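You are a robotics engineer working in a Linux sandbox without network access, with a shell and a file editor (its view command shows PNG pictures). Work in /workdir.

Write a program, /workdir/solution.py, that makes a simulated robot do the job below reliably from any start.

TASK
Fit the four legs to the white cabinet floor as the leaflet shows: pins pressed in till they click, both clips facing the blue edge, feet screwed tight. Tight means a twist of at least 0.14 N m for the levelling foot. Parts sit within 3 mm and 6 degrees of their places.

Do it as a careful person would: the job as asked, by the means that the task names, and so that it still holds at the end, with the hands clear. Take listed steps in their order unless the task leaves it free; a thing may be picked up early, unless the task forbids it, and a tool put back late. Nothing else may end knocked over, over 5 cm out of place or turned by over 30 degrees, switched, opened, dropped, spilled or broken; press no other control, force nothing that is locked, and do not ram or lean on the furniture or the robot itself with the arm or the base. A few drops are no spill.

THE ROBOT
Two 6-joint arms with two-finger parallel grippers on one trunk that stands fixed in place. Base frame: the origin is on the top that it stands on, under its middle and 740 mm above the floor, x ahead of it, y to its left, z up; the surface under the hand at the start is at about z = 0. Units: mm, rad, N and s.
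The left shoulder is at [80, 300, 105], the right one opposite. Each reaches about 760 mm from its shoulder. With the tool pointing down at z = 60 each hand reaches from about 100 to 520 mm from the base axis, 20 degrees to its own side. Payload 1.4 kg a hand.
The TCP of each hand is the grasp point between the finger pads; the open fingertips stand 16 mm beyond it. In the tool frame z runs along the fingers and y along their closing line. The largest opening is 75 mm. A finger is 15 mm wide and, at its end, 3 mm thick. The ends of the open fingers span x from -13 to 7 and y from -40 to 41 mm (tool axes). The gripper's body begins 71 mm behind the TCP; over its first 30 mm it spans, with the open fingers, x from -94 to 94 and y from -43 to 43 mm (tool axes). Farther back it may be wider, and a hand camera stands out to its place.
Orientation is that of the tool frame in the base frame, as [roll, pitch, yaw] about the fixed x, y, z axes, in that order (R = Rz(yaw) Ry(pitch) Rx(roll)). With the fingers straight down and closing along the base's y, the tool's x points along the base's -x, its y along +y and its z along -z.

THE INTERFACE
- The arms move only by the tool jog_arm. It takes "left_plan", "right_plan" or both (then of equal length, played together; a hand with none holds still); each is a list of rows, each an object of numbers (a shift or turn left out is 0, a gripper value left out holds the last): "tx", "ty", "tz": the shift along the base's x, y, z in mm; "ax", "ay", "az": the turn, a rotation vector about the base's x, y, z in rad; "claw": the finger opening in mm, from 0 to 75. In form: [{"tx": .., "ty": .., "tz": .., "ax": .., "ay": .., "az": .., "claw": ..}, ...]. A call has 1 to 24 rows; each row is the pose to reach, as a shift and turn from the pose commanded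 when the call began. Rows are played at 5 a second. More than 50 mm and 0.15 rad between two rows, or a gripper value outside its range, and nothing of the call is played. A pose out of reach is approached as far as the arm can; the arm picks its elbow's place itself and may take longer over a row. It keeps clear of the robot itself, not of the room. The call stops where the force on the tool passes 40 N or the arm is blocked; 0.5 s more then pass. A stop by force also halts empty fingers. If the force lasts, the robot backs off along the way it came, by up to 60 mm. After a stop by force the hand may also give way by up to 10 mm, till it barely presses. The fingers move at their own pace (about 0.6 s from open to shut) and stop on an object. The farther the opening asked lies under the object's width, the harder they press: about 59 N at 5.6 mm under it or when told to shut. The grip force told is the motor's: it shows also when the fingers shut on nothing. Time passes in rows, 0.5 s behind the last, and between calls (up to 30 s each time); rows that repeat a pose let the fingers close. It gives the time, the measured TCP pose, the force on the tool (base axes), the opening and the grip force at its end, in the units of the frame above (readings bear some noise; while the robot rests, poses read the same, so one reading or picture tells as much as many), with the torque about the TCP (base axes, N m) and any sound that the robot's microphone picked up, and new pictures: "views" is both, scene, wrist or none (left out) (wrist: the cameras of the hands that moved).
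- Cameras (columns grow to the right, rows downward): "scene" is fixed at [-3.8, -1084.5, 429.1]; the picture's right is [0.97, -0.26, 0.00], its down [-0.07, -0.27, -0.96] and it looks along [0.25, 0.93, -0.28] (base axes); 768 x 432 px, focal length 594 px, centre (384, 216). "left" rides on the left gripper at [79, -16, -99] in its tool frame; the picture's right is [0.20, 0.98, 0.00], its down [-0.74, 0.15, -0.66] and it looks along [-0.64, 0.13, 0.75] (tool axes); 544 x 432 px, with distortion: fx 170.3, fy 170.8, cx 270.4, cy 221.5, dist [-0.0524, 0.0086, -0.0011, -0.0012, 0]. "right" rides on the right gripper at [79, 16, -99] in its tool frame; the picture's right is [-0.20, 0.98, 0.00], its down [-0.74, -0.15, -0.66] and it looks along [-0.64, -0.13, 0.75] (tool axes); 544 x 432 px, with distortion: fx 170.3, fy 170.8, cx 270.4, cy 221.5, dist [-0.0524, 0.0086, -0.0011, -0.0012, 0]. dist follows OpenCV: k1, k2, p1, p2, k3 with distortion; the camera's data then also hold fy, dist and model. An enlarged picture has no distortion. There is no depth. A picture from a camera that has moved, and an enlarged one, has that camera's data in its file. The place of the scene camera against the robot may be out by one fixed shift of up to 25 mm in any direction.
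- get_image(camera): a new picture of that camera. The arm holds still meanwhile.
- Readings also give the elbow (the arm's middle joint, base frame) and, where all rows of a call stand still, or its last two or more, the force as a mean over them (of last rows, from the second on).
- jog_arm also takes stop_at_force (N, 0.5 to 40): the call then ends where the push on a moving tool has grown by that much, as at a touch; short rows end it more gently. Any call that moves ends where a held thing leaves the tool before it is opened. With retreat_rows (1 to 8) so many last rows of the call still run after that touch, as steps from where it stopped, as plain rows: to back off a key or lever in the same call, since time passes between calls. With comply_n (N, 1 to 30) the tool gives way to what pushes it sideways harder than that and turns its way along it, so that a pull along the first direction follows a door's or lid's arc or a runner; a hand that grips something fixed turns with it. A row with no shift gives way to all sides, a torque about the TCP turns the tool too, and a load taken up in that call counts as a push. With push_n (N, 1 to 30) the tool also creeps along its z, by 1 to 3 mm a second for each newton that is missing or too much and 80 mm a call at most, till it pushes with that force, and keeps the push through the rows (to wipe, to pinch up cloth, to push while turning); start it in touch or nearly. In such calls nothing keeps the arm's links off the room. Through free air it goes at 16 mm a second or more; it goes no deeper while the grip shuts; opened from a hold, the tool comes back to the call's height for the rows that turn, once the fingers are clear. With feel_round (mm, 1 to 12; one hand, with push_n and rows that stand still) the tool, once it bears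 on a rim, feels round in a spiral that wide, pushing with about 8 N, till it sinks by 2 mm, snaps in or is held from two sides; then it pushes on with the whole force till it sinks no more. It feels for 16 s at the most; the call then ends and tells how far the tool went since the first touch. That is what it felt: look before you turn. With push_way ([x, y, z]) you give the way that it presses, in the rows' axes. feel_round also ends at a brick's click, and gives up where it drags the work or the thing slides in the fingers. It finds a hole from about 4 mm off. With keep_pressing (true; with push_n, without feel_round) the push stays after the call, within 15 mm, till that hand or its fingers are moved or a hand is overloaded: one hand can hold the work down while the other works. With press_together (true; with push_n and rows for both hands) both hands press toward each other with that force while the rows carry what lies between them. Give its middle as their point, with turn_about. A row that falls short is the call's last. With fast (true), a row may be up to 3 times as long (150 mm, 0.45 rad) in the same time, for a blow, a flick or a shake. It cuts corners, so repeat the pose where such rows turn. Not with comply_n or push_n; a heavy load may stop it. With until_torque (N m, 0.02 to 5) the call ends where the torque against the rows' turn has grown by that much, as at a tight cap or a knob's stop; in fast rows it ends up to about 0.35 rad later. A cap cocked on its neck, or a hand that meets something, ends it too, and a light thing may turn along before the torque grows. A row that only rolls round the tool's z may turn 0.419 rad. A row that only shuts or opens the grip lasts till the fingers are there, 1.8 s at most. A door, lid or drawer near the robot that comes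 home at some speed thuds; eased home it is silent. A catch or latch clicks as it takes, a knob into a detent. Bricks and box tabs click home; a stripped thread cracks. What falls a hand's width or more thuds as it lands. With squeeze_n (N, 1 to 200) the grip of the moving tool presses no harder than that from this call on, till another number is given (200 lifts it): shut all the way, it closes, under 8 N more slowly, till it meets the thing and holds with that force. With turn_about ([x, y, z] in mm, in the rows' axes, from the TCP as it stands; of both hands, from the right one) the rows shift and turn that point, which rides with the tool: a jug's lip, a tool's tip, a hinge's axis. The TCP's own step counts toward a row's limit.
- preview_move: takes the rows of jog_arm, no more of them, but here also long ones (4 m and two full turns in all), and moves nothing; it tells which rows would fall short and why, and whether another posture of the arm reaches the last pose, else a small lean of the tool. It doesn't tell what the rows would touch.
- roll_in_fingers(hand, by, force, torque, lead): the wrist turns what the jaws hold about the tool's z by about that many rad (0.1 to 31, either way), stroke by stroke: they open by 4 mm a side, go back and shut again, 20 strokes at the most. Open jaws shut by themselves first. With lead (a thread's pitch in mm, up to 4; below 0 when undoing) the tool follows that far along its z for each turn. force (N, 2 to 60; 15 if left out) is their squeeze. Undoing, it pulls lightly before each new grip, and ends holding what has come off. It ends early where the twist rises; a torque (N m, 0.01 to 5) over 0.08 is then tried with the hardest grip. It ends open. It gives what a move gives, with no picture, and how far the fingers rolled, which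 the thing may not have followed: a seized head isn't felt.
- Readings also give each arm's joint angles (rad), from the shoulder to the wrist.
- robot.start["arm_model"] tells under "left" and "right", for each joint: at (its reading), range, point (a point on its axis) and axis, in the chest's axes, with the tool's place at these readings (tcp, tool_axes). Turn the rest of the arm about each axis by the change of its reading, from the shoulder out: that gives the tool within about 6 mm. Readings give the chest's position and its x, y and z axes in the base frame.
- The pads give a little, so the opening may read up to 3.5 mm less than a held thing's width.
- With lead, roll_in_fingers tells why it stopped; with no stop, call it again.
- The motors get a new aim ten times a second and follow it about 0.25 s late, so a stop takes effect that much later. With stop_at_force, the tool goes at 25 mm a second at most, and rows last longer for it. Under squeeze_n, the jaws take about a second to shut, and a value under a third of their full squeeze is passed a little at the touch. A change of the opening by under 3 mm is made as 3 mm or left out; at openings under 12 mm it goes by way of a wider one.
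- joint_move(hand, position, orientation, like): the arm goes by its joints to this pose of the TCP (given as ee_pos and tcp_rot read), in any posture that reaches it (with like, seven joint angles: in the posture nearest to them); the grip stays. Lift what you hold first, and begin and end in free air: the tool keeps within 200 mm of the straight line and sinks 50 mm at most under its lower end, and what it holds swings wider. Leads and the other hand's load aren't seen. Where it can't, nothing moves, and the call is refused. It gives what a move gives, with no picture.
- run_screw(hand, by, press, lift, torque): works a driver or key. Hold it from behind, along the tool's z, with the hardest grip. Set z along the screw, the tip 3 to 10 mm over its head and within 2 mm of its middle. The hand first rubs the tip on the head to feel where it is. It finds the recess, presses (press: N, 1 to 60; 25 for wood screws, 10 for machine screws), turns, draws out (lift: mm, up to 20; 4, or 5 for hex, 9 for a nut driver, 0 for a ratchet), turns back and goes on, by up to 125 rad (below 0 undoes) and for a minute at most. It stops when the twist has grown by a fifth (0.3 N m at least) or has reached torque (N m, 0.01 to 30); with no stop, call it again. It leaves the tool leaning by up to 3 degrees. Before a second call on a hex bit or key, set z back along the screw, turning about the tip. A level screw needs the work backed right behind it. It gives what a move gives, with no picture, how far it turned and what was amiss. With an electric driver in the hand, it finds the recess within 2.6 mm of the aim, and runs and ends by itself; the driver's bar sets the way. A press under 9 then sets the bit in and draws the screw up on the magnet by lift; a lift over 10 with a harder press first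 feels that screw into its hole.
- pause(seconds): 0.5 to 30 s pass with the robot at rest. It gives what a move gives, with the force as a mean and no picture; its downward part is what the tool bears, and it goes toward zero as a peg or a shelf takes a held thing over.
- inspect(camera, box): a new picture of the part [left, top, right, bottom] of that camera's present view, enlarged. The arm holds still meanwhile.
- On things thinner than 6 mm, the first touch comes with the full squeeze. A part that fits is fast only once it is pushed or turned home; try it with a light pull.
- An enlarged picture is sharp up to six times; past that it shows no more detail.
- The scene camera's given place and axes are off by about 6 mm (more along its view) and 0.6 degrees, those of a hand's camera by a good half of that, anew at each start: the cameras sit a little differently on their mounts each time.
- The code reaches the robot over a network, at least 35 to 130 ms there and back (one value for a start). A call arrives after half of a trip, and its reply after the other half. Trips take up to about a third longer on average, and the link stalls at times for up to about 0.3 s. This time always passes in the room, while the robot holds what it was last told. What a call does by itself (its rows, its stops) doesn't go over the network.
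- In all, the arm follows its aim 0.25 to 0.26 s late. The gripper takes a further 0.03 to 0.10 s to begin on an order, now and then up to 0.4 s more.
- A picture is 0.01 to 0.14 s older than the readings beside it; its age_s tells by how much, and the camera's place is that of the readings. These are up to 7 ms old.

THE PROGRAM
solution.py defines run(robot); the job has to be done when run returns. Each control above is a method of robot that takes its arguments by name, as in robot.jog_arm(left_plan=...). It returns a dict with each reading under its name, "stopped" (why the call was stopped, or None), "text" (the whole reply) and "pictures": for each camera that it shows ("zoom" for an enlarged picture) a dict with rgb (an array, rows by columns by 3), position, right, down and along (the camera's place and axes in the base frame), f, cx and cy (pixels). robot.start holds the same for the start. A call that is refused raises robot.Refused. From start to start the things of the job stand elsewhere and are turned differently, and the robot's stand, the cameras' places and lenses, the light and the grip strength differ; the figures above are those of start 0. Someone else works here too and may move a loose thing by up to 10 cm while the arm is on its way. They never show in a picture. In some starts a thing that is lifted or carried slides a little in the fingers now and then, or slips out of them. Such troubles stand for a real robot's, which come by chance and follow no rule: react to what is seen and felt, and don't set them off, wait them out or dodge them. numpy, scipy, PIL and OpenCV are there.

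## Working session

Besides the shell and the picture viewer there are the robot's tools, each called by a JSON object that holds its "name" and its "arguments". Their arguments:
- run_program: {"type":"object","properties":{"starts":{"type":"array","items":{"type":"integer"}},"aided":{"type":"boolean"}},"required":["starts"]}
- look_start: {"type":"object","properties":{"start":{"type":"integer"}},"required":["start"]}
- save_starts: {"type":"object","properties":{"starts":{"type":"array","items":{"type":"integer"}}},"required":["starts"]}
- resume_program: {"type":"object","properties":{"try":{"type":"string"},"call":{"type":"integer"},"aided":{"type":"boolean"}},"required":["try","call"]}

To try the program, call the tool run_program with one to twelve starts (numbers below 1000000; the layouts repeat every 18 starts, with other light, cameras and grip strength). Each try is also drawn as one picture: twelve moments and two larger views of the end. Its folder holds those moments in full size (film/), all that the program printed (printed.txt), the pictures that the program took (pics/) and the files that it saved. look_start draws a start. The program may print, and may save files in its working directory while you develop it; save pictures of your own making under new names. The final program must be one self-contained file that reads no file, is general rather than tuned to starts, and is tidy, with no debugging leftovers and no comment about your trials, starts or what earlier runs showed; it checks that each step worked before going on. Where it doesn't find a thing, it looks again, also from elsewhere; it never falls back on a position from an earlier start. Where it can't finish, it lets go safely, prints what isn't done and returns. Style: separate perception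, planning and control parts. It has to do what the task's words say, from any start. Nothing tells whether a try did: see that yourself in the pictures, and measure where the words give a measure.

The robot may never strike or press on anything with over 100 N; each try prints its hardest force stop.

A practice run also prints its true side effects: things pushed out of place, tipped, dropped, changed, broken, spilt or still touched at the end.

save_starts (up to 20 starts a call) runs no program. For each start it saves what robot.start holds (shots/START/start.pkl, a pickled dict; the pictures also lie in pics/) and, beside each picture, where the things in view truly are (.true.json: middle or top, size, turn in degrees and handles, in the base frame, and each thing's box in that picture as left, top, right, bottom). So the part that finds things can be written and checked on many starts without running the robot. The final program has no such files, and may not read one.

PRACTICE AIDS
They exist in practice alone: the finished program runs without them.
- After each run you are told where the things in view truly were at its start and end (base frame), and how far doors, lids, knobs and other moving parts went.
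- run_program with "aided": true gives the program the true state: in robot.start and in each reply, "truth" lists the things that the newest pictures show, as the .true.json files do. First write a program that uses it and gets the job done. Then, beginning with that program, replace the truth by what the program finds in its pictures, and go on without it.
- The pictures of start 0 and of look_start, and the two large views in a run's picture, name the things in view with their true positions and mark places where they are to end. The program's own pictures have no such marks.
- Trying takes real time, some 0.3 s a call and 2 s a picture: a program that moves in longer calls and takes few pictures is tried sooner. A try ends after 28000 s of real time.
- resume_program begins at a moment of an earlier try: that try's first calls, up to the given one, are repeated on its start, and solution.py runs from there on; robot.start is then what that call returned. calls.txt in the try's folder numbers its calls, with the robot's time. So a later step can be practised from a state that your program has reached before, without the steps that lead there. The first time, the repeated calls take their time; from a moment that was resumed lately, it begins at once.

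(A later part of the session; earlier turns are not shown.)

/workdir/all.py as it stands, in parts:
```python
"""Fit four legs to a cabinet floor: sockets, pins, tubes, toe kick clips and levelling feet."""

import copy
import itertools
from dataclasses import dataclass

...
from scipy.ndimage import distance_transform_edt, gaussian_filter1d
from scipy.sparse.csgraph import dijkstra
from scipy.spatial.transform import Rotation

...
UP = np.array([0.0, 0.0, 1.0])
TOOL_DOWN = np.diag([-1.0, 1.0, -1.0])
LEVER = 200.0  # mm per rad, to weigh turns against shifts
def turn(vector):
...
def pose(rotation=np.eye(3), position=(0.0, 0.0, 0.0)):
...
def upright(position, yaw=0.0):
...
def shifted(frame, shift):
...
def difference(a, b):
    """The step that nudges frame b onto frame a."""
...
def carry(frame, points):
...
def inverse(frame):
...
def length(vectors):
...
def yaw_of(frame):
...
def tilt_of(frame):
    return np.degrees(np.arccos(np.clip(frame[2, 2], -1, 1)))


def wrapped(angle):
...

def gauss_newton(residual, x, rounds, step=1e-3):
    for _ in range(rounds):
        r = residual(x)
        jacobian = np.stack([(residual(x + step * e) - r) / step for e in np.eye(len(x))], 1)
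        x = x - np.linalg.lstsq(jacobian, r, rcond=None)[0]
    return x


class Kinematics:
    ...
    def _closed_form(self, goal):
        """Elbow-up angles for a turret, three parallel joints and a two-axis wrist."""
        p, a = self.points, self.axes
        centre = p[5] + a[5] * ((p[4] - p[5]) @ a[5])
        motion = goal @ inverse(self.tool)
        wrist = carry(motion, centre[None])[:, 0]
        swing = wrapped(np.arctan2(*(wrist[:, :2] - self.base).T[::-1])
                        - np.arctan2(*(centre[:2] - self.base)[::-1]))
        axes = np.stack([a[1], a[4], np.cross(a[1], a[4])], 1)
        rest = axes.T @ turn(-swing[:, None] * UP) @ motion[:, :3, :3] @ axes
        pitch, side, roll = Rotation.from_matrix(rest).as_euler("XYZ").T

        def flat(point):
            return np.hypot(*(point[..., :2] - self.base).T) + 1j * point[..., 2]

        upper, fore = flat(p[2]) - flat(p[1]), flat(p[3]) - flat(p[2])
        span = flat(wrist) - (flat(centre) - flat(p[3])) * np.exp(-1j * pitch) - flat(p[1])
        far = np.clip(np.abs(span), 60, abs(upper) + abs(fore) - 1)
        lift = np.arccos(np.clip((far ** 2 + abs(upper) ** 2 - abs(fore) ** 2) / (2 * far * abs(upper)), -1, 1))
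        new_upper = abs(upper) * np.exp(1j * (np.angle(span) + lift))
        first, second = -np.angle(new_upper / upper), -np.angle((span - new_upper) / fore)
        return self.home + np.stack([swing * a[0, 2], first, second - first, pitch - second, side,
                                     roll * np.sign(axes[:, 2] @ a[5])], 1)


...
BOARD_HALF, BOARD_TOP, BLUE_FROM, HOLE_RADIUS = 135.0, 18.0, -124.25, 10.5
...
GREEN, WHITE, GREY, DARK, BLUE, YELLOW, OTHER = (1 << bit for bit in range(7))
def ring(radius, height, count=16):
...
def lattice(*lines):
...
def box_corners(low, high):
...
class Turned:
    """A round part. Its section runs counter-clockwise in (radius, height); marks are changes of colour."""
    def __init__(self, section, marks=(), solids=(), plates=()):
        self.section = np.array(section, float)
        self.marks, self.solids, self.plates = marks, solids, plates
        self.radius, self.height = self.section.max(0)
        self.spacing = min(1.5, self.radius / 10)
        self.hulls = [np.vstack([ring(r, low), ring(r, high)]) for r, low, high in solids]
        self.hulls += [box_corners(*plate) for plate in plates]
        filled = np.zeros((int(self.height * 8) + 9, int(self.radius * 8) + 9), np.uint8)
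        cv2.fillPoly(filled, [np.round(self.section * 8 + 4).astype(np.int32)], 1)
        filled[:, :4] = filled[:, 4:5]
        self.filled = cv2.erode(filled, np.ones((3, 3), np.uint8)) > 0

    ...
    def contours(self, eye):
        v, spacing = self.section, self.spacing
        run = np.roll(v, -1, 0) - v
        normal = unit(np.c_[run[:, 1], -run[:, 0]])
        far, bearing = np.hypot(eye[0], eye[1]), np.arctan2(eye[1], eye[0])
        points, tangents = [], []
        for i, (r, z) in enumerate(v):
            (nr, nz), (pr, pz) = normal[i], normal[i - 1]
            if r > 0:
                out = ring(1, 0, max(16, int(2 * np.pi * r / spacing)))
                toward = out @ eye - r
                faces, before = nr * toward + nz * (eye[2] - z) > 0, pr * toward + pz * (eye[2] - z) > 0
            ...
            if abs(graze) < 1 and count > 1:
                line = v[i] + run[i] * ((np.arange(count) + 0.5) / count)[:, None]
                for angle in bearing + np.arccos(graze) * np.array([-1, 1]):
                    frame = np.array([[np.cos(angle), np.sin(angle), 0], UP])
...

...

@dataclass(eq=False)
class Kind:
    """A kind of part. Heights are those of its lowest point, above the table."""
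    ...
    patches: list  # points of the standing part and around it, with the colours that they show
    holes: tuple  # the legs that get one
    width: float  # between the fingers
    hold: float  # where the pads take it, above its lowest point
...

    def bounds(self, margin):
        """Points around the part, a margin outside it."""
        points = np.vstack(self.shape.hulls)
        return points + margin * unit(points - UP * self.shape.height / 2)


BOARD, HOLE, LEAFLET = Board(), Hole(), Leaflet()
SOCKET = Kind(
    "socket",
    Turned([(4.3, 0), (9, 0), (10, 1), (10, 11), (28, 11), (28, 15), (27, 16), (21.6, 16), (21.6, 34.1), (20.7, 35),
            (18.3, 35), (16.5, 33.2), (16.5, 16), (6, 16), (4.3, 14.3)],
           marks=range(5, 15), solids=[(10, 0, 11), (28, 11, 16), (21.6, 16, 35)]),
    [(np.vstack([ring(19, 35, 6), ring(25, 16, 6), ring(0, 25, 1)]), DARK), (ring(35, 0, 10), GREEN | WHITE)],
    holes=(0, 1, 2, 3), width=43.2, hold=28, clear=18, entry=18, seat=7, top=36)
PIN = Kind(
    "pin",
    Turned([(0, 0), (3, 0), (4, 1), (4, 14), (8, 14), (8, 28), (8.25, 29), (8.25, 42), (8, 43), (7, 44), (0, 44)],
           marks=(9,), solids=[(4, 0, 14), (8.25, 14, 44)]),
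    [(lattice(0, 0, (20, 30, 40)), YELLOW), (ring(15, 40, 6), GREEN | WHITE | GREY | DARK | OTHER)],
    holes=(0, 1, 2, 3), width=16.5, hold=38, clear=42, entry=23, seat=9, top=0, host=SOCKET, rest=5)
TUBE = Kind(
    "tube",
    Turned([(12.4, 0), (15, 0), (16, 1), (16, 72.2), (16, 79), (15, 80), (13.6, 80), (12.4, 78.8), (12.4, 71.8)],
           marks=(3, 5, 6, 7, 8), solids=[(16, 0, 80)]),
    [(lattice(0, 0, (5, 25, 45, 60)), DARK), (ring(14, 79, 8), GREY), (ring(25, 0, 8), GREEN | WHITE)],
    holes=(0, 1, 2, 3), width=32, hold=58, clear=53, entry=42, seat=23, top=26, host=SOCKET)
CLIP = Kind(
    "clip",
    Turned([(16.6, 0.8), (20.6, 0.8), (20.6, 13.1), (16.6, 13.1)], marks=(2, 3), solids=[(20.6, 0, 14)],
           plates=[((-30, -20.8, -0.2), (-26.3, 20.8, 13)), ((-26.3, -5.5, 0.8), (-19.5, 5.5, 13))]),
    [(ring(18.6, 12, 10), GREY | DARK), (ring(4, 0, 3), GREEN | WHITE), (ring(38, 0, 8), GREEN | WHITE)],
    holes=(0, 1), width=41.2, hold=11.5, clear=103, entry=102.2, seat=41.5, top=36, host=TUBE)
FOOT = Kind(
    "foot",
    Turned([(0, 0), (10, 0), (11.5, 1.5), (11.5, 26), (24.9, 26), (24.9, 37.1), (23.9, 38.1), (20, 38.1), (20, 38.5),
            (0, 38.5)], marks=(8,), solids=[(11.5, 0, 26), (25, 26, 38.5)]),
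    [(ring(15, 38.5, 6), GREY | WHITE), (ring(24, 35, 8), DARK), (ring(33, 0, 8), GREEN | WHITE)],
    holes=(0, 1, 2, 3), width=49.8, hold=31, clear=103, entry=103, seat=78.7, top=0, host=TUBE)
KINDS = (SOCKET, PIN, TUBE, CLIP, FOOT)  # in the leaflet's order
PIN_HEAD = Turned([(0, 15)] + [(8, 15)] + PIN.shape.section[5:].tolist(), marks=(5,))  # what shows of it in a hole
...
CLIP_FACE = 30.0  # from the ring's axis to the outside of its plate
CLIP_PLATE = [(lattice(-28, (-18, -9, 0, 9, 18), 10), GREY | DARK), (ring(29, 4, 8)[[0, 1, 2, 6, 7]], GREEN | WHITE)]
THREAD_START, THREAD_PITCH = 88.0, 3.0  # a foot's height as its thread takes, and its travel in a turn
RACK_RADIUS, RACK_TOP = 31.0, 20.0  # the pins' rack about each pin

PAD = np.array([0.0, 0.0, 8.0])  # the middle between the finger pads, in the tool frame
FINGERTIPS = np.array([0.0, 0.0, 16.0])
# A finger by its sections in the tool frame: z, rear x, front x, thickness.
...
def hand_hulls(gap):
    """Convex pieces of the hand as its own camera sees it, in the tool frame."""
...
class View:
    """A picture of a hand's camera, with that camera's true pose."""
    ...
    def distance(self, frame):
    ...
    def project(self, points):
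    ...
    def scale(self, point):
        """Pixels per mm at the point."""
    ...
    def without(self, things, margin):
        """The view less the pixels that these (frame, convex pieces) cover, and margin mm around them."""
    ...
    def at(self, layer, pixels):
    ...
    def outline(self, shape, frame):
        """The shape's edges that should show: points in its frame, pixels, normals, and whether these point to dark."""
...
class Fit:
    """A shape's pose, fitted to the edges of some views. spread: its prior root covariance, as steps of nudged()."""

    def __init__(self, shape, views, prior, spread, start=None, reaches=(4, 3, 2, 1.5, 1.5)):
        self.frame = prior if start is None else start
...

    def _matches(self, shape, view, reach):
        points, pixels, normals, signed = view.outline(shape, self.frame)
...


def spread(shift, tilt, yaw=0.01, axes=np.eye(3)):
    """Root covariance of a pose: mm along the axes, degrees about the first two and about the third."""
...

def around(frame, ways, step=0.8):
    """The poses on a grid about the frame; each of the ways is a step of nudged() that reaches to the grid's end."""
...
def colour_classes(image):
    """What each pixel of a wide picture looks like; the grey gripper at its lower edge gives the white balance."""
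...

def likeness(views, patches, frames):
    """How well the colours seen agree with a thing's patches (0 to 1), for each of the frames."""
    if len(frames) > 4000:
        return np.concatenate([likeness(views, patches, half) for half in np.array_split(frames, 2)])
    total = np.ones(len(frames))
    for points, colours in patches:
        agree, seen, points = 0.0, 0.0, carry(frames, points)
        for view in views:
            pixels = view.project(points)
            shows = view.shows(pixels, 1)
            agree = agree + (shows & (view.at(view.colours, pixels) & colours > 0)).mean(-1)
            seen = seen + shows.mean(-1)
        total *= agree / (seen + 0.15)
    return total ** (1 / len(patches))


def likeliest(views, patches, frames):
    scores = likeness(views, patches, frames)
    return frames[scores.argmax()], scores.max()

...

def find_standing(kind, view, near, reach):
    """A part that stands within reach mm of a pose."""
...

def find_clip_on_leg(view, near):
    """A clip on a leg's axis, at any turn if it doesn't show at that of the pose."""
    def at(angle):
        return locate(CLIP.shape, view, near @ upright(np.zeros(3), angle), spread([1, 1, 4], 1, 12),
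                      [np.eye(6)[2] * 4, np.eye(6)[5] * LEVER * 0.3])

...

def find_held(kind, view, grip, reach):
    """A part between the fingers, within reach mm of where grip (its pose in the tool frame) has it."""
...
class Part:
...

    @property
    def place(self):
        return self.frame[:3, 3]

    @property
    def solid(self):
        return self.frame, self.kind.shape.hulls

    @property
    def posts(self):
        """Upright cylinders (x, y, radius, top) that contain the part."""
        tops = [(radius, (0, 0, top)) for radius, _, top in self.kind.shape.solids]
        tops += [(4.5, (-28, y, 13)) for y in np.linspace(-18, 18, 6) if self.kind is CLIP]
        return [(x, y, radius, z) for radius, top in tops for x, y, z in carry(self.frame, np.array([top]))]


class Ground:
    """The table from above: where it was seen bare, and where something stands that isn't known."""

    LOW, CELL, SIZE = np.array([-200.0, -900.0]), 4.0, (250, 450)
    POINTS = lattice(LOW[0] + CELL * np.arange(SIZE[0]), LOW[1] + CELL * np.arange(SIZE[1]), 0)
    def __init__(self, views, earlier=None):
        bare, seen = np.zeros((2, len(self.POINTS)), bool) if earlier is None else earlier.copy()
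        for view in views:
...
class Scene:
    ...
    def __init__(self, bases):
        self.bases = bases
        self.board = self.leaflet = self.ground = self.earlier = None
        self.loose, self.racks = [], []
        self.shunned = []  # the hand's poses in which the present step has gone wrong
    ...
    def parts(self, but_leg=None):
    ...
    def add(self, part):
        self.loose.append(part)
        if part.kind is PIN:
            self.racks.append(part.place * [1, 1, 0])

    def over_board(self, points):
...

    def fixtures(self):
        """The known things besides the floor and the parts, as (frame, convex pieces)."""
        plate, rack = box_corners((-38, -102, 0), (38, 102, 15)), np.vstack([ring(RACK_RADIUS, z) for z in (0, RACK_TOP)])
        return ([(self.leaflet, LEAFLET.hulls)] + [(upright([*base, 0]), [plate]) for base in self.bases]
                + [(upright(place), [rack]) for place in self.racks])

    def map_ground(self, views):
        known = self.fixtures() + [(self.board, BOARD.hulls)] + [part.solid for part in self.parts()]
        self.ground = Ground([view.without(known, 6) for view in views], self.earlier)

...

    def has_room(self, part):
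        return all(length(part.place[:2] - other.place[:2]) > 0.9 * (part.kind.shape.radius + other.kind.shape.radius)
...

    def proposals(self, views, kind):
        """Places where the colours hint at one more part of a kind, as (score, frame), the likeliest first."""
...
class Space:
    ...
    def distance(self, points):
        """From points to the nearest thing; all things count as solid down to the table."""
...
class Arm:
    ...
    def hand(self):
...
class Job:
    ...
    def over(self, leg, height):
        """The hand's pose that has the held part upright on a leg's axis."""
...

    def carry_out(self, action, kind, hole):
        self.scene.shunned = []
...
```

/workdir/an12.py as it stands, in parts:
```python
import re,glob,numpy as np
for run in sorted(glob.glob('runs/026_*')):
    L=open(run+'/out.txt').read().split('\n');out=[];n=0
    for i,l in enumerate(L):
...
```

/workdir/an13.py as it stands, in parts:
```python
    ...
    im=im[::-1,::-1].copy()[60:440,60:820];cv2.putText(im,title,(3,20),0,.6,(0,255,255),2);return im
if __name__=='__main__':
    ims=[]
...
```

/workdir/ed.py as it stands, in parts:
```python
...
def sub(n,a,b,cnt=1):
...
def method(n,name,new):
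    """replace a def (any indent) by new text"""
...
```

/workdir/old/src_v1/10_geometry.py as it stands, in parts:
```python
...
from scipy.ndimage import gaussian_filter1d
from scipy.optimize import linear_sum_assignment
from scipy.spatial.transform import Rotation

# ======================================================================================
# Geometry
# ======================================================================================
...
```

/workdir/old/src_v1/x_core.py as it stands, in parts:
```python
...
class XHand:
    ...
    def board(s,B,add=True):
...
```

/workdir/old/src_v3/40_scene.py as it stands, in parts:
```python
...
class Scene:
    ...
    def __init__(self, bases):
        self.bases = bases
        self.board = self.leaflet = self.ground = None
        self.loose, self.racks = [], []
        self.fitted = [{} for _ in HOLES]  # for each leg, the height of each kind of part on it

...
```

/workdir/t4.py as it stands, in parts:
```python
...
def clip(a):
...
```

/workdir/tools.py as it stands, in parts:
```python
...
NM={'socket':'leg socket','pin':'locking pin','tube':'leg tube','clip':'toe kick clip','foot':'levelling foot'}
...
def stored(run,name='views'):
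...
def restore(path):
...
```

```bash
cd /workdir; cp -r src old/src_v4
cat > p1.py <<'E'
from ed import *
sub('10','import copy\nimport itertools','import copy\nimport functools\nimport itertools')
sub('10','from scipy.sparse.csgraph import dijkstra\n','from scipy.optimize import linear_sum_assignment\nfrom scipy.sparse import coo_matrix\nfrom scipy.sparse.csgraph import dijkstra\nfrom scipy.spatial import cKDTree\n')
sub('10','''    return np.degrees(np.arccos(np.clip(frame[2, 2], -1, 1)))
''','''    return np.arccos(np.clip(frame[2, 2], -1, 1))


def bearing(vectors):
    return np.arctan2(vectors[..., 1], vectors[..., 0])
''')
sub('10','''        swing = wrapped(np.arctan2(*(wrist[:, :2] - self.base).T[::-1])
                        - np.arctan2(*(centre[:2] - self.base)[::-1]))''','''        swing = wrapped(bearing(wrist[:, :2] - self.base) - bearing(centre[:2] - self.base))''')
sub('10','''def gauss_newton(''','''def in_batches(function, rows, size):
    return np.concatenate([function(batch) for batch in np.array_split(rows, 1 + len(rows) // size)])


def gauss_newton(''')
# ---- shapes
sub('20','''        self.hulls += [box_corners(*plate) for plate in plates]
''','''        self.hulls += [box_corners(*plate) for plate in plates]
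        self.corners = np.vstack(self.hulls or [ring(self.radius, self.height)])
''')
sub('20','far, bearing = np.hypot(eye[0], eye[1]), np.arctan2(eye[1], eye[0])','far = np.hypot(eye[0], eye[1])')
sub('20','for angle in bearing + np.arccos','for angle in bearing(eye) + np.arccos')
sub('20','''@dataclass(eq=False)
class Kind:''','''class ClipPlate:
    """The plate of a clip without its ring."""

    def contours(self, eye):
        points, tangents, darker = CLIP.shape.contours(eye)
        keep = points[:, 0] < -CLIP.shape.radius - 2
        return points[keep], tangents[keep], darker[keep]


@dataclass(eq=False)
class Kind:''')
sub('20','''    holes: tuple  # the legs that get one
''','''    colours: int
    tilts: tuple  # degrees, at which it comes to rest when it has fallen over
    holes: tuple  # the legs that get one
''')
method('20','bounds','''
    def bounds(self, margin):
        """Points around the part, however it is turned about its axis, a margin outside it."""
        radius = length(self.shape.corners[:, :2]).max() + margin
        return np.vstack([ring(radius, -margin / 2), ring(radius, self.shape.height + margin / 2)])

    def resting(self, tilt):
        """The part's pose as it lies at a tilt, with its middle above the origin."""
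        spin = turn([0, tilt, 0])
        return pose(spin, [-spin[0, 2] * self.shape.height / 2, 0, -(self.shape.corners @ spin[2]).min()])

    @property
    def heap(self):
        """Patches for the part as it lies any way round, about the place under its middle."""
        radius, far = self.shape.radius, np.hypot(self.shape.radius, self.shape.height / 2)
        return [(np.vstack([ring(0.45 * radius, 0.8 * radius, 8), [0, 0, 0.8 * radius]]), self.colours),
                (ring(far + 6, 0, 12), (GREEN | WHITE | GREY | BLUE | OTHER) & ~self.colours)]
''')
sub('20',"    holes=(0, 1, 2, 3), width=43.2, hold=28, clear=18, entry=18, seat=7, top=36)","    colours=DARK, tilts=(31.5, 108.5, 180), holes=(0, 1, 2, 3),\n    width=43.2, hold=28, clear=18, entry=18, seat=7, top=36)")
sub('20',"    holes=(0, 1, 2, 3), width=16.5,","    colours=YELLOW, tilts=(90,), holes=(0, 1, 2, 3),\n    width=16.5,")
sub('20',"    holes=(0, 1, 2, 3), width=32,","    colours=DARK, tilts=(90,), holes=(0, 1, 2, 3),\n    width=32,")
sub('20',"    holes=(0, 1), width=41.2,","    colours=GREY | DARK, tilts=(-90,), holes=(0, 1),\n    width=41.2,")
sub('20',"    holes=(0, 1, 2, 3), width=49.8,","    colours=GREY | DARK, tilts=(61.5, 90, 180), holes=(0, 1, 2, 3),\n    width=49.8,")
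sub('20',"CLIP_PLATE = [(lattice(-28, (-18, -9, 0, 9, 18), 10), GREY | DARK), (ring(29, 4, 8)[[0, 1, 2, 6, 7]], GREEN | WHITE)]","CLIP_RING, CLIP_PLATE = Turned(CLIP.shape.section, CLIP.shape.marks), ClipPlate()")
# ---- vision
method('30','scores','''
    def edge_field(self, width):
        """The picture's structure tensor, blurred over so many pixels."""
        smooth = cv2.GaussianBlur(np.log(self.image.astype(np.float32) + 30), None, width)
        slopes = np.stack([cv2.Sobel(smooth, -1, 1, 0), cv2.Sobel(smooth, -1, 0, 1)], -1) * np.float32(width / 8)
        slopes[self.hidden > 0] = 0
        return np.einsum("...ca,...cb->...ab", slopes, slopes) / 3

    def scores(self, shape, frame, candidates, field):
        """How much more of the shape's outline lies on edges than would by chance, for poses near the frame."""
        points, _, normals, _ = self.outline(shape, frame)
        every = max(1, len(points) // 120)

        def score(frames):
            seen = self.at(field, self.project(carry(frames, points[::every])))
            across = np.einsum("...pab,pa,pb->...p", seen, normals[::every], normals[::every])
            along = np.maximum(seen[..., 0, 0] + seen[..., 1, 1] - across, 0)
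            match = np.sqrt(np.clip((np.sqrt(np.abs(across)) - np.sqrt(along)) / 0.15, 0, 1))
            return (match - Fit.CHANCE).sum(-1) * every

        return in_batches(score, candidates, 600)
''')
sub('30','''    def __init__(self, shape, views, prior, spread, start=None''','''    CHANCE, ENOUGH = 0.3, 0.45  # shares of an outline on edges: where there is no such thing, and to count as seen

    def __init__(self, shape, views, prior, spread, start=None''')
sub('30','''    def _matches(self, shape, view, reach):''','''    @property
    def merit(self):
        return self.count * (1 - self.CHANCE / max(self.support, 0.01))

    def convinces(self, count):
        return self.support >= self.ENOUGH and self.count >= count

    def _matches(self, shape, view, reach):''')
sub('30','def around(frame, ways, step=0.8):','def around(frame, ways, step):')
method('30','locate','''
def locate(shape, view, priors, doubt, ways, step=0.8):
    """The best of several fits, begun at the likeliest poses of grids about one or more priors."""
    priors, starts = np.reshape(priors, (-1, 4, 4)), []
    field = view.edge_field(max(1.0, 0.56 * step * view.scale(priors[0, :3, 3])))
    for prior in priors:
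        candidates = around(prior, ways, step)
        scores = view.scores(shape, prior, candidates, field)
        for _ in range(3 if len(priors) == 1 else 1):
            starts.append((scores.max(), prior, candidates[scores.argmax()]))
            scores[length(difference(candidates, starts[-1][2]) * [1, 1, 1, 0.2, 0.2, 0.2]) < 1.3] = -np.inf
    reaches = np.maximum(step * np.array([5, 3.7, 2.5, 1.5, 0]), 1.5)
    return max((Fit(shape, [view], prior, doubt, start, reaches)
                for _, prior, start in sorted(starts, key=lambda start: -start[0])[:8]), key=lambda fit: fit.merit)
''')
method('30','likeness','''
def likeness(views, patches, frames):
    """How well the colours seen agree with a thing's patches (0 to 1), for each frame; near views count more."""
    def score(frames):
        weights = np.array([view.distance(frames) ** -3.0 for view in views])
        total = np.ones(len(frames))
        for points, colours in patches:
            agree, seen, points = [], [], carry(frames, points)
            for view in views:
                pixels = view.project(points)
                shows = view.shows(pixels, 1)
                agree.append((shows & (view.at(view.colours, pixels) & colours > 0)).mean(-1))
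                seen.append(shows.mean(-1))
            unseen = 0.15 * (weights * (np.array(seen) > 0)).max(0) + 1e-12
            total *= (weights * agree).sum(0) / ((weights * seen).sum(0) + unseen)
        return total ** (1 / len(patches))

    return in_batches(score, frames, 3000)
''')
method('30','find_standing','''
def find_plate(view, ring_fit):
    """A clip, given the fit of its ring: the turn at which its plate shows. Unconvincing if it shows at none."""
    if not ring_fit.convinces(25):
        return ring_fit
    turns = ring_fit.frame @ upright(np.zeros(3), np.radians(np.arange(0, 360, 10)))
    plate = locate(CLIP_PLATE, view, turns, spread(0.4, 0.7, 5), [np.r_[0, 0, 0, UP * LEVER * 0.09]])
    if not plate.convinces(18):
        return Fit(CLIP.shape, [], plate.frame, spread(1, 1), reaches=())
    return Fit(CLIP.shape, [view], plate.frame, spread(1, 0.7, 3))


def find_resting(kind, view, near, reach):
    """A loose part within reach mm of a pose."""
    ways = list(np.eye(6)[:2] * reach)
    if tilt_of(near) > 0.1:
        return locate(kind.shape, view, near, spread([reach, reach, 2], 3, 4), ways + [np.eye(6)[5] * LEVER * 0.06])
    fit = locate({PIN: PIN_HEAD, CLIP: CLIP_RING}.get(kind, kind.shape), view, near, spread([reach, reach, 1.5], 0.5), ways)
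    return find_plate(view, fit) if kind is CLIP else fit


def find_fallen(kind, view, place, tilts):
    """A part near a place, standing or lying at one of the tilts (degrees), at any turn."""
    priors = [upright(place, np.radians(np.arange(0, 360, 5 if tilt % 180 or kind is CLIP else 360)))
              @ kind.resting(np.radians(tilt)) for tilt in (0, *tilts)]
    return locate(kind.shape, view, np.concatenate(priors), spread([12, 12, 4], 5, 5), np.eye(6)[:2] * 16, 1.6)
''')
method('30','find_clip_on_leg','''
def find_clip_on_leg(view, near):
    """A clip on a leg's axis, at any turn."""
    return find_plate(view, locate(CLIP_RING, view, near, spread([1, 1, 4], 1), np.eye(6)[:3] * [[0.8], [0.8], [4]]))
''')
method('30','find_held','''
def find_held(kind, view, grip, reach, swings=(0,)):
    """A part between the fingers, within reach mm of where grip (its pose in the tool frame) has it.

    swings: the angles (degrees) by which it may have turned about the pads.
    """
    axes = view.hand[:3, :3]
    ways = [np.r_[axis * far, 0, 0, 0] for axis, far in zip(axes.T, (reach, 1.5, reach))]
    doubt = spread([reach, 1.5, reach], 1, 3 if kind is CLIP else 0.01, (view.hand @ grip)[:3, :3])
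    doubt[:3, :3] = axes * [reach, 1.5, reach]
    doubt = np.c_[doubt, np.r_[0, 0, 0, axes[:, 1] * np.radians(min(reach / 2, 3)) * LEVER]]
    swung = pose(turn(np.outer(np.radians(swings), [0, 1, 0])), PAD) @ pose(position=-PAD)
    return locate(kind.shape, view, view.hand @ swung @ grip, doubt, ways, 0.8 if len(swings) == 1 else 1.5)


def tidied(kind, frame):
    """A measured pose, less the turn of a round part about its axis and any slight tilt."""
    tilt = tilt_of(frame)
    if tilt < 0.15:
        return upright(frame[:3, 3], yaw_of(frame) if kind is CLIP else 0.0)
    if kind is CLIP:
        return frame
    if tilt > np.pi - 0.15:
        return pose(TOOL_DOWN, frame[:3, 3])
    return upright(frame[:3, 3], bearing(frame[:3, 2])) @ pose(turn([0, tilt, 0]))
''')
E
python p1.py && grep -n "tilt_of" src/*.py mock.py tools.py | cut -c1-120
```

```text
src/10_geometry.py:91:def tilt_of(frame):
src/30_vision.py:274:    if tilt_of(near) > 0.1:
src/30_vision.py:314:    tilt = tilt_of(frame)
mock.py:82:    if len(r)==3: print(f'[{s.arm.side[0]} sweep{np.degrees(r[2]):.0f} lean{180-tilt_of(r[0]):.0f}]',end=' ')
mock.py:83:    else: print(f'[{s.arm.side[0]} drag{180-tilt_of(r[0]):.0f}]',end=' ')
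```

```bash
cd /workdir; cat > p2.py <<'E'
from ed import *
method('40','posts','''
    def posts(self):
        """Upright cylinders (x, y, radius, top) that contain the part."""
        lean, out = np.sin(self.tilt), []
        for radius, low, high in self.kind.shape.solids:
            heights = np.linspace(high, low, 2 + int((high - low) * lean / 10) if self.tilt else 1)
            out += [(x, y, radius, z + radius * lean) for x, y, z in carry(self.frame, np.outer(heights, UP))]
        if self.kind is CLIP:
            out += [(x, y, 4.5, z) for x, y, z in carry(self.frame, lattice(-28, np.linspace(-18, 18, 6), 13))]
        return out
''')
sub('40','''    @property
    def solid(self):''','''    @property
    def middle(self):
        return self.place + self.frame[:3, 2] * self.kind.shape.height / 2

    @property
    def tilt(self):
        return tilt_of(self.frame)

    @property
    def solid(self):''')
sub('40',"else earlier.copy()","else earlier.record.copy()")
sub('40',"        self.board = self.leaflet = self.ground = self.earlier = None\n","        self.board = self.leaflet = self.ground = None\n        self.earlier = None  # the ground as it was before a part went astray\n")
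sub('40',"        if part.kind is PIN:\n","        if part.kind is PIN and not part.tilt and self.earlier is None:\n")
sub('40','''    def fixtures(self):
        """The known things besides the floor and the parts, as (frame, convex pieces)."""
        plate, rack = box_corners((-38, -102, 0), (38, 102, 15)), np.vstack([ring(RACK_RADIUS, z) for z in (0, RACK_TOP)])
        return ([(self.leaflet, LEAFLET.hulls)] + [(upright([*base, 0]), [plate]) for base in self.bases]
                + [(upright(place), [rack]) for place in self.racks])

    def map_ground(self, views):
        known = self.fixtures() + [(self.board, BOARD.hulls)] + [part.solid for part in self.parts()]
''','''    def on_surface(self, points):
        """The points of the table, the floor or the pins' rack that lie under the given ones."""
        raised = self.over_board(points)
        for rack in self.racks:
            raised |= length(points[:, :2] - rack[:2]) < RACK_RADIUS - 6
        return np.c_[points[:, :2], BOARD_TOP * raised]

    def grounded(self, kind, frame):
        """A measured pose, at the height of the surface that the part must be lying on."""
        above = np.array([0, kind.rest, BOARD_TOP]) - carry(frame, kind.shape.corners)[:, 2].min()
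        return shifted(frame, UP * np.clip(min(above, key=abs), -4, 4))

    def fixtures(self):
        """The leaflet and the arms' bases, as (frame, convex pieces)."""
        return [(self.leaflet, LEAFLET.hulls)] + [(upright([*base, 0]), ARM_BASE) for base in self.bases]

    def map_ground(self, views):
        known = self.fixtures() + [(upright(place), RACK) for place in self.racks] + [(self.board, BOARD.hulls)]
        known += [part.solid for part in self.parts()]
''')
sub('20',"RACK_RADIUS, RACK_TOP = 31.0, 20.0  # the pins' rack about each pin\n","""RACK_RADIUS, RACK_TOP = 31.0, 20.0  # the pins' rack about each pin
RACK = [np.vstack([ring(RACK_RADIUS, 0), ring(RACK_RADIUS, RACK_TOP)])]
ARM_BASE = [box_corners((-38, -102, 0), (38, 102, 15)), np.vstack([ring(38, 0), ring(38, 70)])]
""")
method('40','has_room','''
    def has_room(self, kind, places):
        """Whether the middle of a part could be above each of the places, by all that is known to be there."""
        free = np.all([np.abs(places[:, :2] - base) > (45, 108) for base in self.bases], 0, where=False)[:, 0]
        for base in self.bases:
            free &= (np.abs(places[:, :2] - base) > (45, 108)).any(1)
        for part in self.parts():
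            free &= length(places[:, :2] - part.middle[:2]) > 0.8 * (kind.shape.radius + part.kind.shape.radius)
        return free
''')
sub('40',"        free = np.all([np.abs(places[:, :2] - base) > (45, 108) for base in self.bases], 0, where=False)[:, 0]\n","        free = np.ones(len(places), bool)\n")
method('40','proposals','''
    def unexplained(self, views):
        return [view.without(self.fixtures() + [part.solid for part in self.parts()], 1.5) for view in views]

    def hints(self, views, kind, places):
        """How well the colours agree with a part at each of the places; one that went astray may have fallen over."""
        stands = shifted(upright(places * [1, 1, 0]), UP * kind.rest) if kind.rest else upright(places)
        scores = likeness(views, kind.patches, stands)
        return scores if self.earlier is None else np.maximum(scores, likeness(views, kind.heap, upright(places)))

    def proposals(self, views, kind, centre):
        """Places about a centre where the colours hint at one more part of a kind, the likeliest first."""
        views = self.unexplained(views)
        ground = Ground(views)
        points = self.on_surface(Ground.POINTS[length(Ground.POINTS - centre) < 470])
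        clear = ground.bare | self.over_board(Ground.POINTS).reshape(Ground.SIZE)
        roomy = ground.at(cv2.blur(clear.astype(np.float32), (27, 27)), points)
        near_something = ground.at(cv2.erode(ground.bare.astype(np.uint8), np.ones((11, 11))), points) == 0
        keep = (roomy > 0.25) & near_something & self.has_room(kind, points)
        if self.earlier is not None:
            keep &= self.earlier.at(self.earlier.depth, points) < 8
        points, found = points[keep], []
        scores = self.hints(views, kind, points) * np.minimum(1, 0.5 + roomy[keep])
        scores -= np.maximum(0, length(points - centre) - 330) / 700
        while len(points) and scores.max() > 0.45 and len(found) < 12:
            found.append(points[scores.argmax()])
            scores[length(points - found[-1]) < 1.5 * kind.shape.radius + 8] = 0
        return found
''')
E
python p2.py; cat > t10.py <<'E'
from tools import *
from an13 import groundpic
def views_of(run,job,upto):
    arms={a.side:a for a in job.arms};out=[]
    for d in stored(run):
        if d['name']=='wide' and d['n']<upto:
            a=arms[d['side']];v=View(dict(a.wide_picture,rgb=d['image']),a.kinematics,d['q']);v=v.without([(v.hand,hand_hulls(d['gap']))],.6);v.colours=colour_classes(v.image);v.n=d['n'];v.truth=d['truth'];out.append(v)
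    return out
if __name__=='__main__':
  for run in sorted(glob.glob('runs/026_*')):
    jobs=sorted(glob.glob(run+'/job*'));job=restore(jobs[0]);sc=job.scene
    L=open(run+'/out.txt').read();import re
    upto=int(re.findall(r'v(\d+) wide',L[:L.index('carry_out')])[-1])+1;V=views_of(run[5:],job,upto)
    T={(x['name'],tuple(x['centre'])):x for v in V for x in v.truth}.values();b=[x for x in T if x['name']=='cabinet floor'][0]
    B=upright([*b['centre'][:2],0],np.radians(b['yaw']+90));M=sc.board@inverse(shifted(B,B[:3,0]));s=run[-3:]+' ';t=time.time()
    for k in (TUBE,SOCKET,FOOT,PIN,CLIP):
        tr=[carry(M,np.array([[*x['centre'][:2],0]]))[0]+(np.array([np.cos(np.radians(x['yaw']+90)),np.sin(np.radians(x['yaw']+90)),0])*4.7 if k is CLIP else 0) for x in T if x['name']==NM[k.name]]
        P=sc.proposals(V,k,sc.board[:3,3]);r=[]
        for p in tr:
            d=length(np.array(P)[:,:2]-p[:2]);r.append(f'{d.argmin()}' + (f'({d.min():.0f})' if d.min()>9 else ''));sc.add(Part(k,upright([*(P[d.argmin()][:2] if d.min()<9 else p[:2]),k.rest])))
        s+=f'{k.name} '+' '.join(sorted(r))+f' /{len(P)} | '
    print(s,f'{time.time()-t:.0f}s',flush=True)
E
python t10.py
```

```text
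108 tube 0 1 2 3 /12 | socket 0 1 2 3 /8 | foot 0 1 2 3 /8 | pin 0 1 2 3 /9 | clip 0 1 /12 |  5s
109 tube 0 1 2 3(10) /12 | socket 0 1 2 3 /12 | foot 0 1 2 /7 | pin 0 1 2 /8 | clip 0 1 /12 |  3s
110 tube 0 1 2 3 /12 | socket 0 1 2 3 /8 | foot 0 1 4 /8 | pin 0 1 3 /5 | clip 10(12) 5(11) /12 |  2s
111 tube 0 1 2 3 /12 | socket 0 1 2 3 /10 | foot 0 1 2 /5 | pin 0 1 2 3 /8 | clip 0 6(11) /12 |  2s
113 tube 0 1 2 4 /8 | socket 0 1 2 3 /9 | foot 1 3 /6 | pin 1 2 3 /7 | clip 0 1 /12 |  5s
115 tube 0 1 2(9) 3 /12 | socket 0 1 2 3 /11 | foot 0 1 2 /5 | pin 1(9) 2 3 /11 | clip 0 1(12) /12 |  3s
116 tube 0 1 2 3(16) /12 | socket 0 1 2 3 /11 | foot 0 1 2 /5 | pin 0 1 2 3 /7 | clip 0 1 /12 |  2s
117 tube 0 1 2 3(18) /12 | socket 0 1 2 3 /12 | foot 0 2 /8 | pin 0 2 3 /7 | clip 2 6 /12 |  5s
119 tube 0 1 2 3 /12 | socket 0 1 2 3 /9 | foot 1 2 /4 | pin 0 1 2 /7 | clip 2 4 /12 |  2s
120 tube 0 1 2 3(13) /12 | socket 0 1 2 3 /12 | foot 0(10) 1 2(10) /9 | pin 0 1 3 /10 | clip 0(21) 4(10) /12 |  3s
121 tube 0 1 2 3 /12 | socket 0 1 2 3 /6 | foot 0 2 /7 | pin 1 2 3 /8 | clip 0 2 /12 |  5s
124 tube 0 1 2 3 /12 | socket 0 1 2 3 /10 | foot 0 1 2 /6 | pin 0 2 3 /9 | clip 0 1 /12 |  5s
```

```bash
cd /workdir && ls && wc -l src/*.py && cat build.sh
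```

```text
all.py
an1.py
an10.py
an11.py
an12.py
an13.py
an14.py
an15.py
an16.py
an17.py
an2.py
an3.py
an4.py
an5.py
an6.py
an7.py
an8.py
an9.py
build.sh
cal.pkl
cal2.pkl
ed.py
exp.py
exp_head.py
exp_leg.py
exp_old1.py
fit1.pkl
kin.py
lib0.py
m18.sh
mkx.sh
mock.py
mont.py
old
p1.py
p2.py
pics
plot.py
runs
shots
showlog.py
solution.py
src
start0
sv.py
t1.py
t10.py
t2.py
t3.py
t4.py
t5.py
t6.py
t7.py
t8.py
t9.py
tmp
tools.py
vis0.py
x1.py
x2.py
   239 src/10_geometry.py
   267 src/20_shapes.py
   348 src/30_vision.py
   166 src/40_scene.py
   300 src/50_planning.py
   141 src/60_control.py
   510 src/70_job.py
   142 src/dev.py
  2113 total
#!/bin/bash
# build.sh final | dev [resume pickle] ; EXTRA=file appends an experiment
cd /workdir
if [ "$1" = final ]; then cat src/[1-9]*.py > solution.py
else (cat src/[1-9]*.py; echo; echo "RESUME='$2'"; echo "SNAP=${SNAP:-1}"; cat src/dev.py; [ -n "$EXTRA" ] && cat $EXTRA) > solution.py; fi
python -c "import solution" && wc -l solution.py
```

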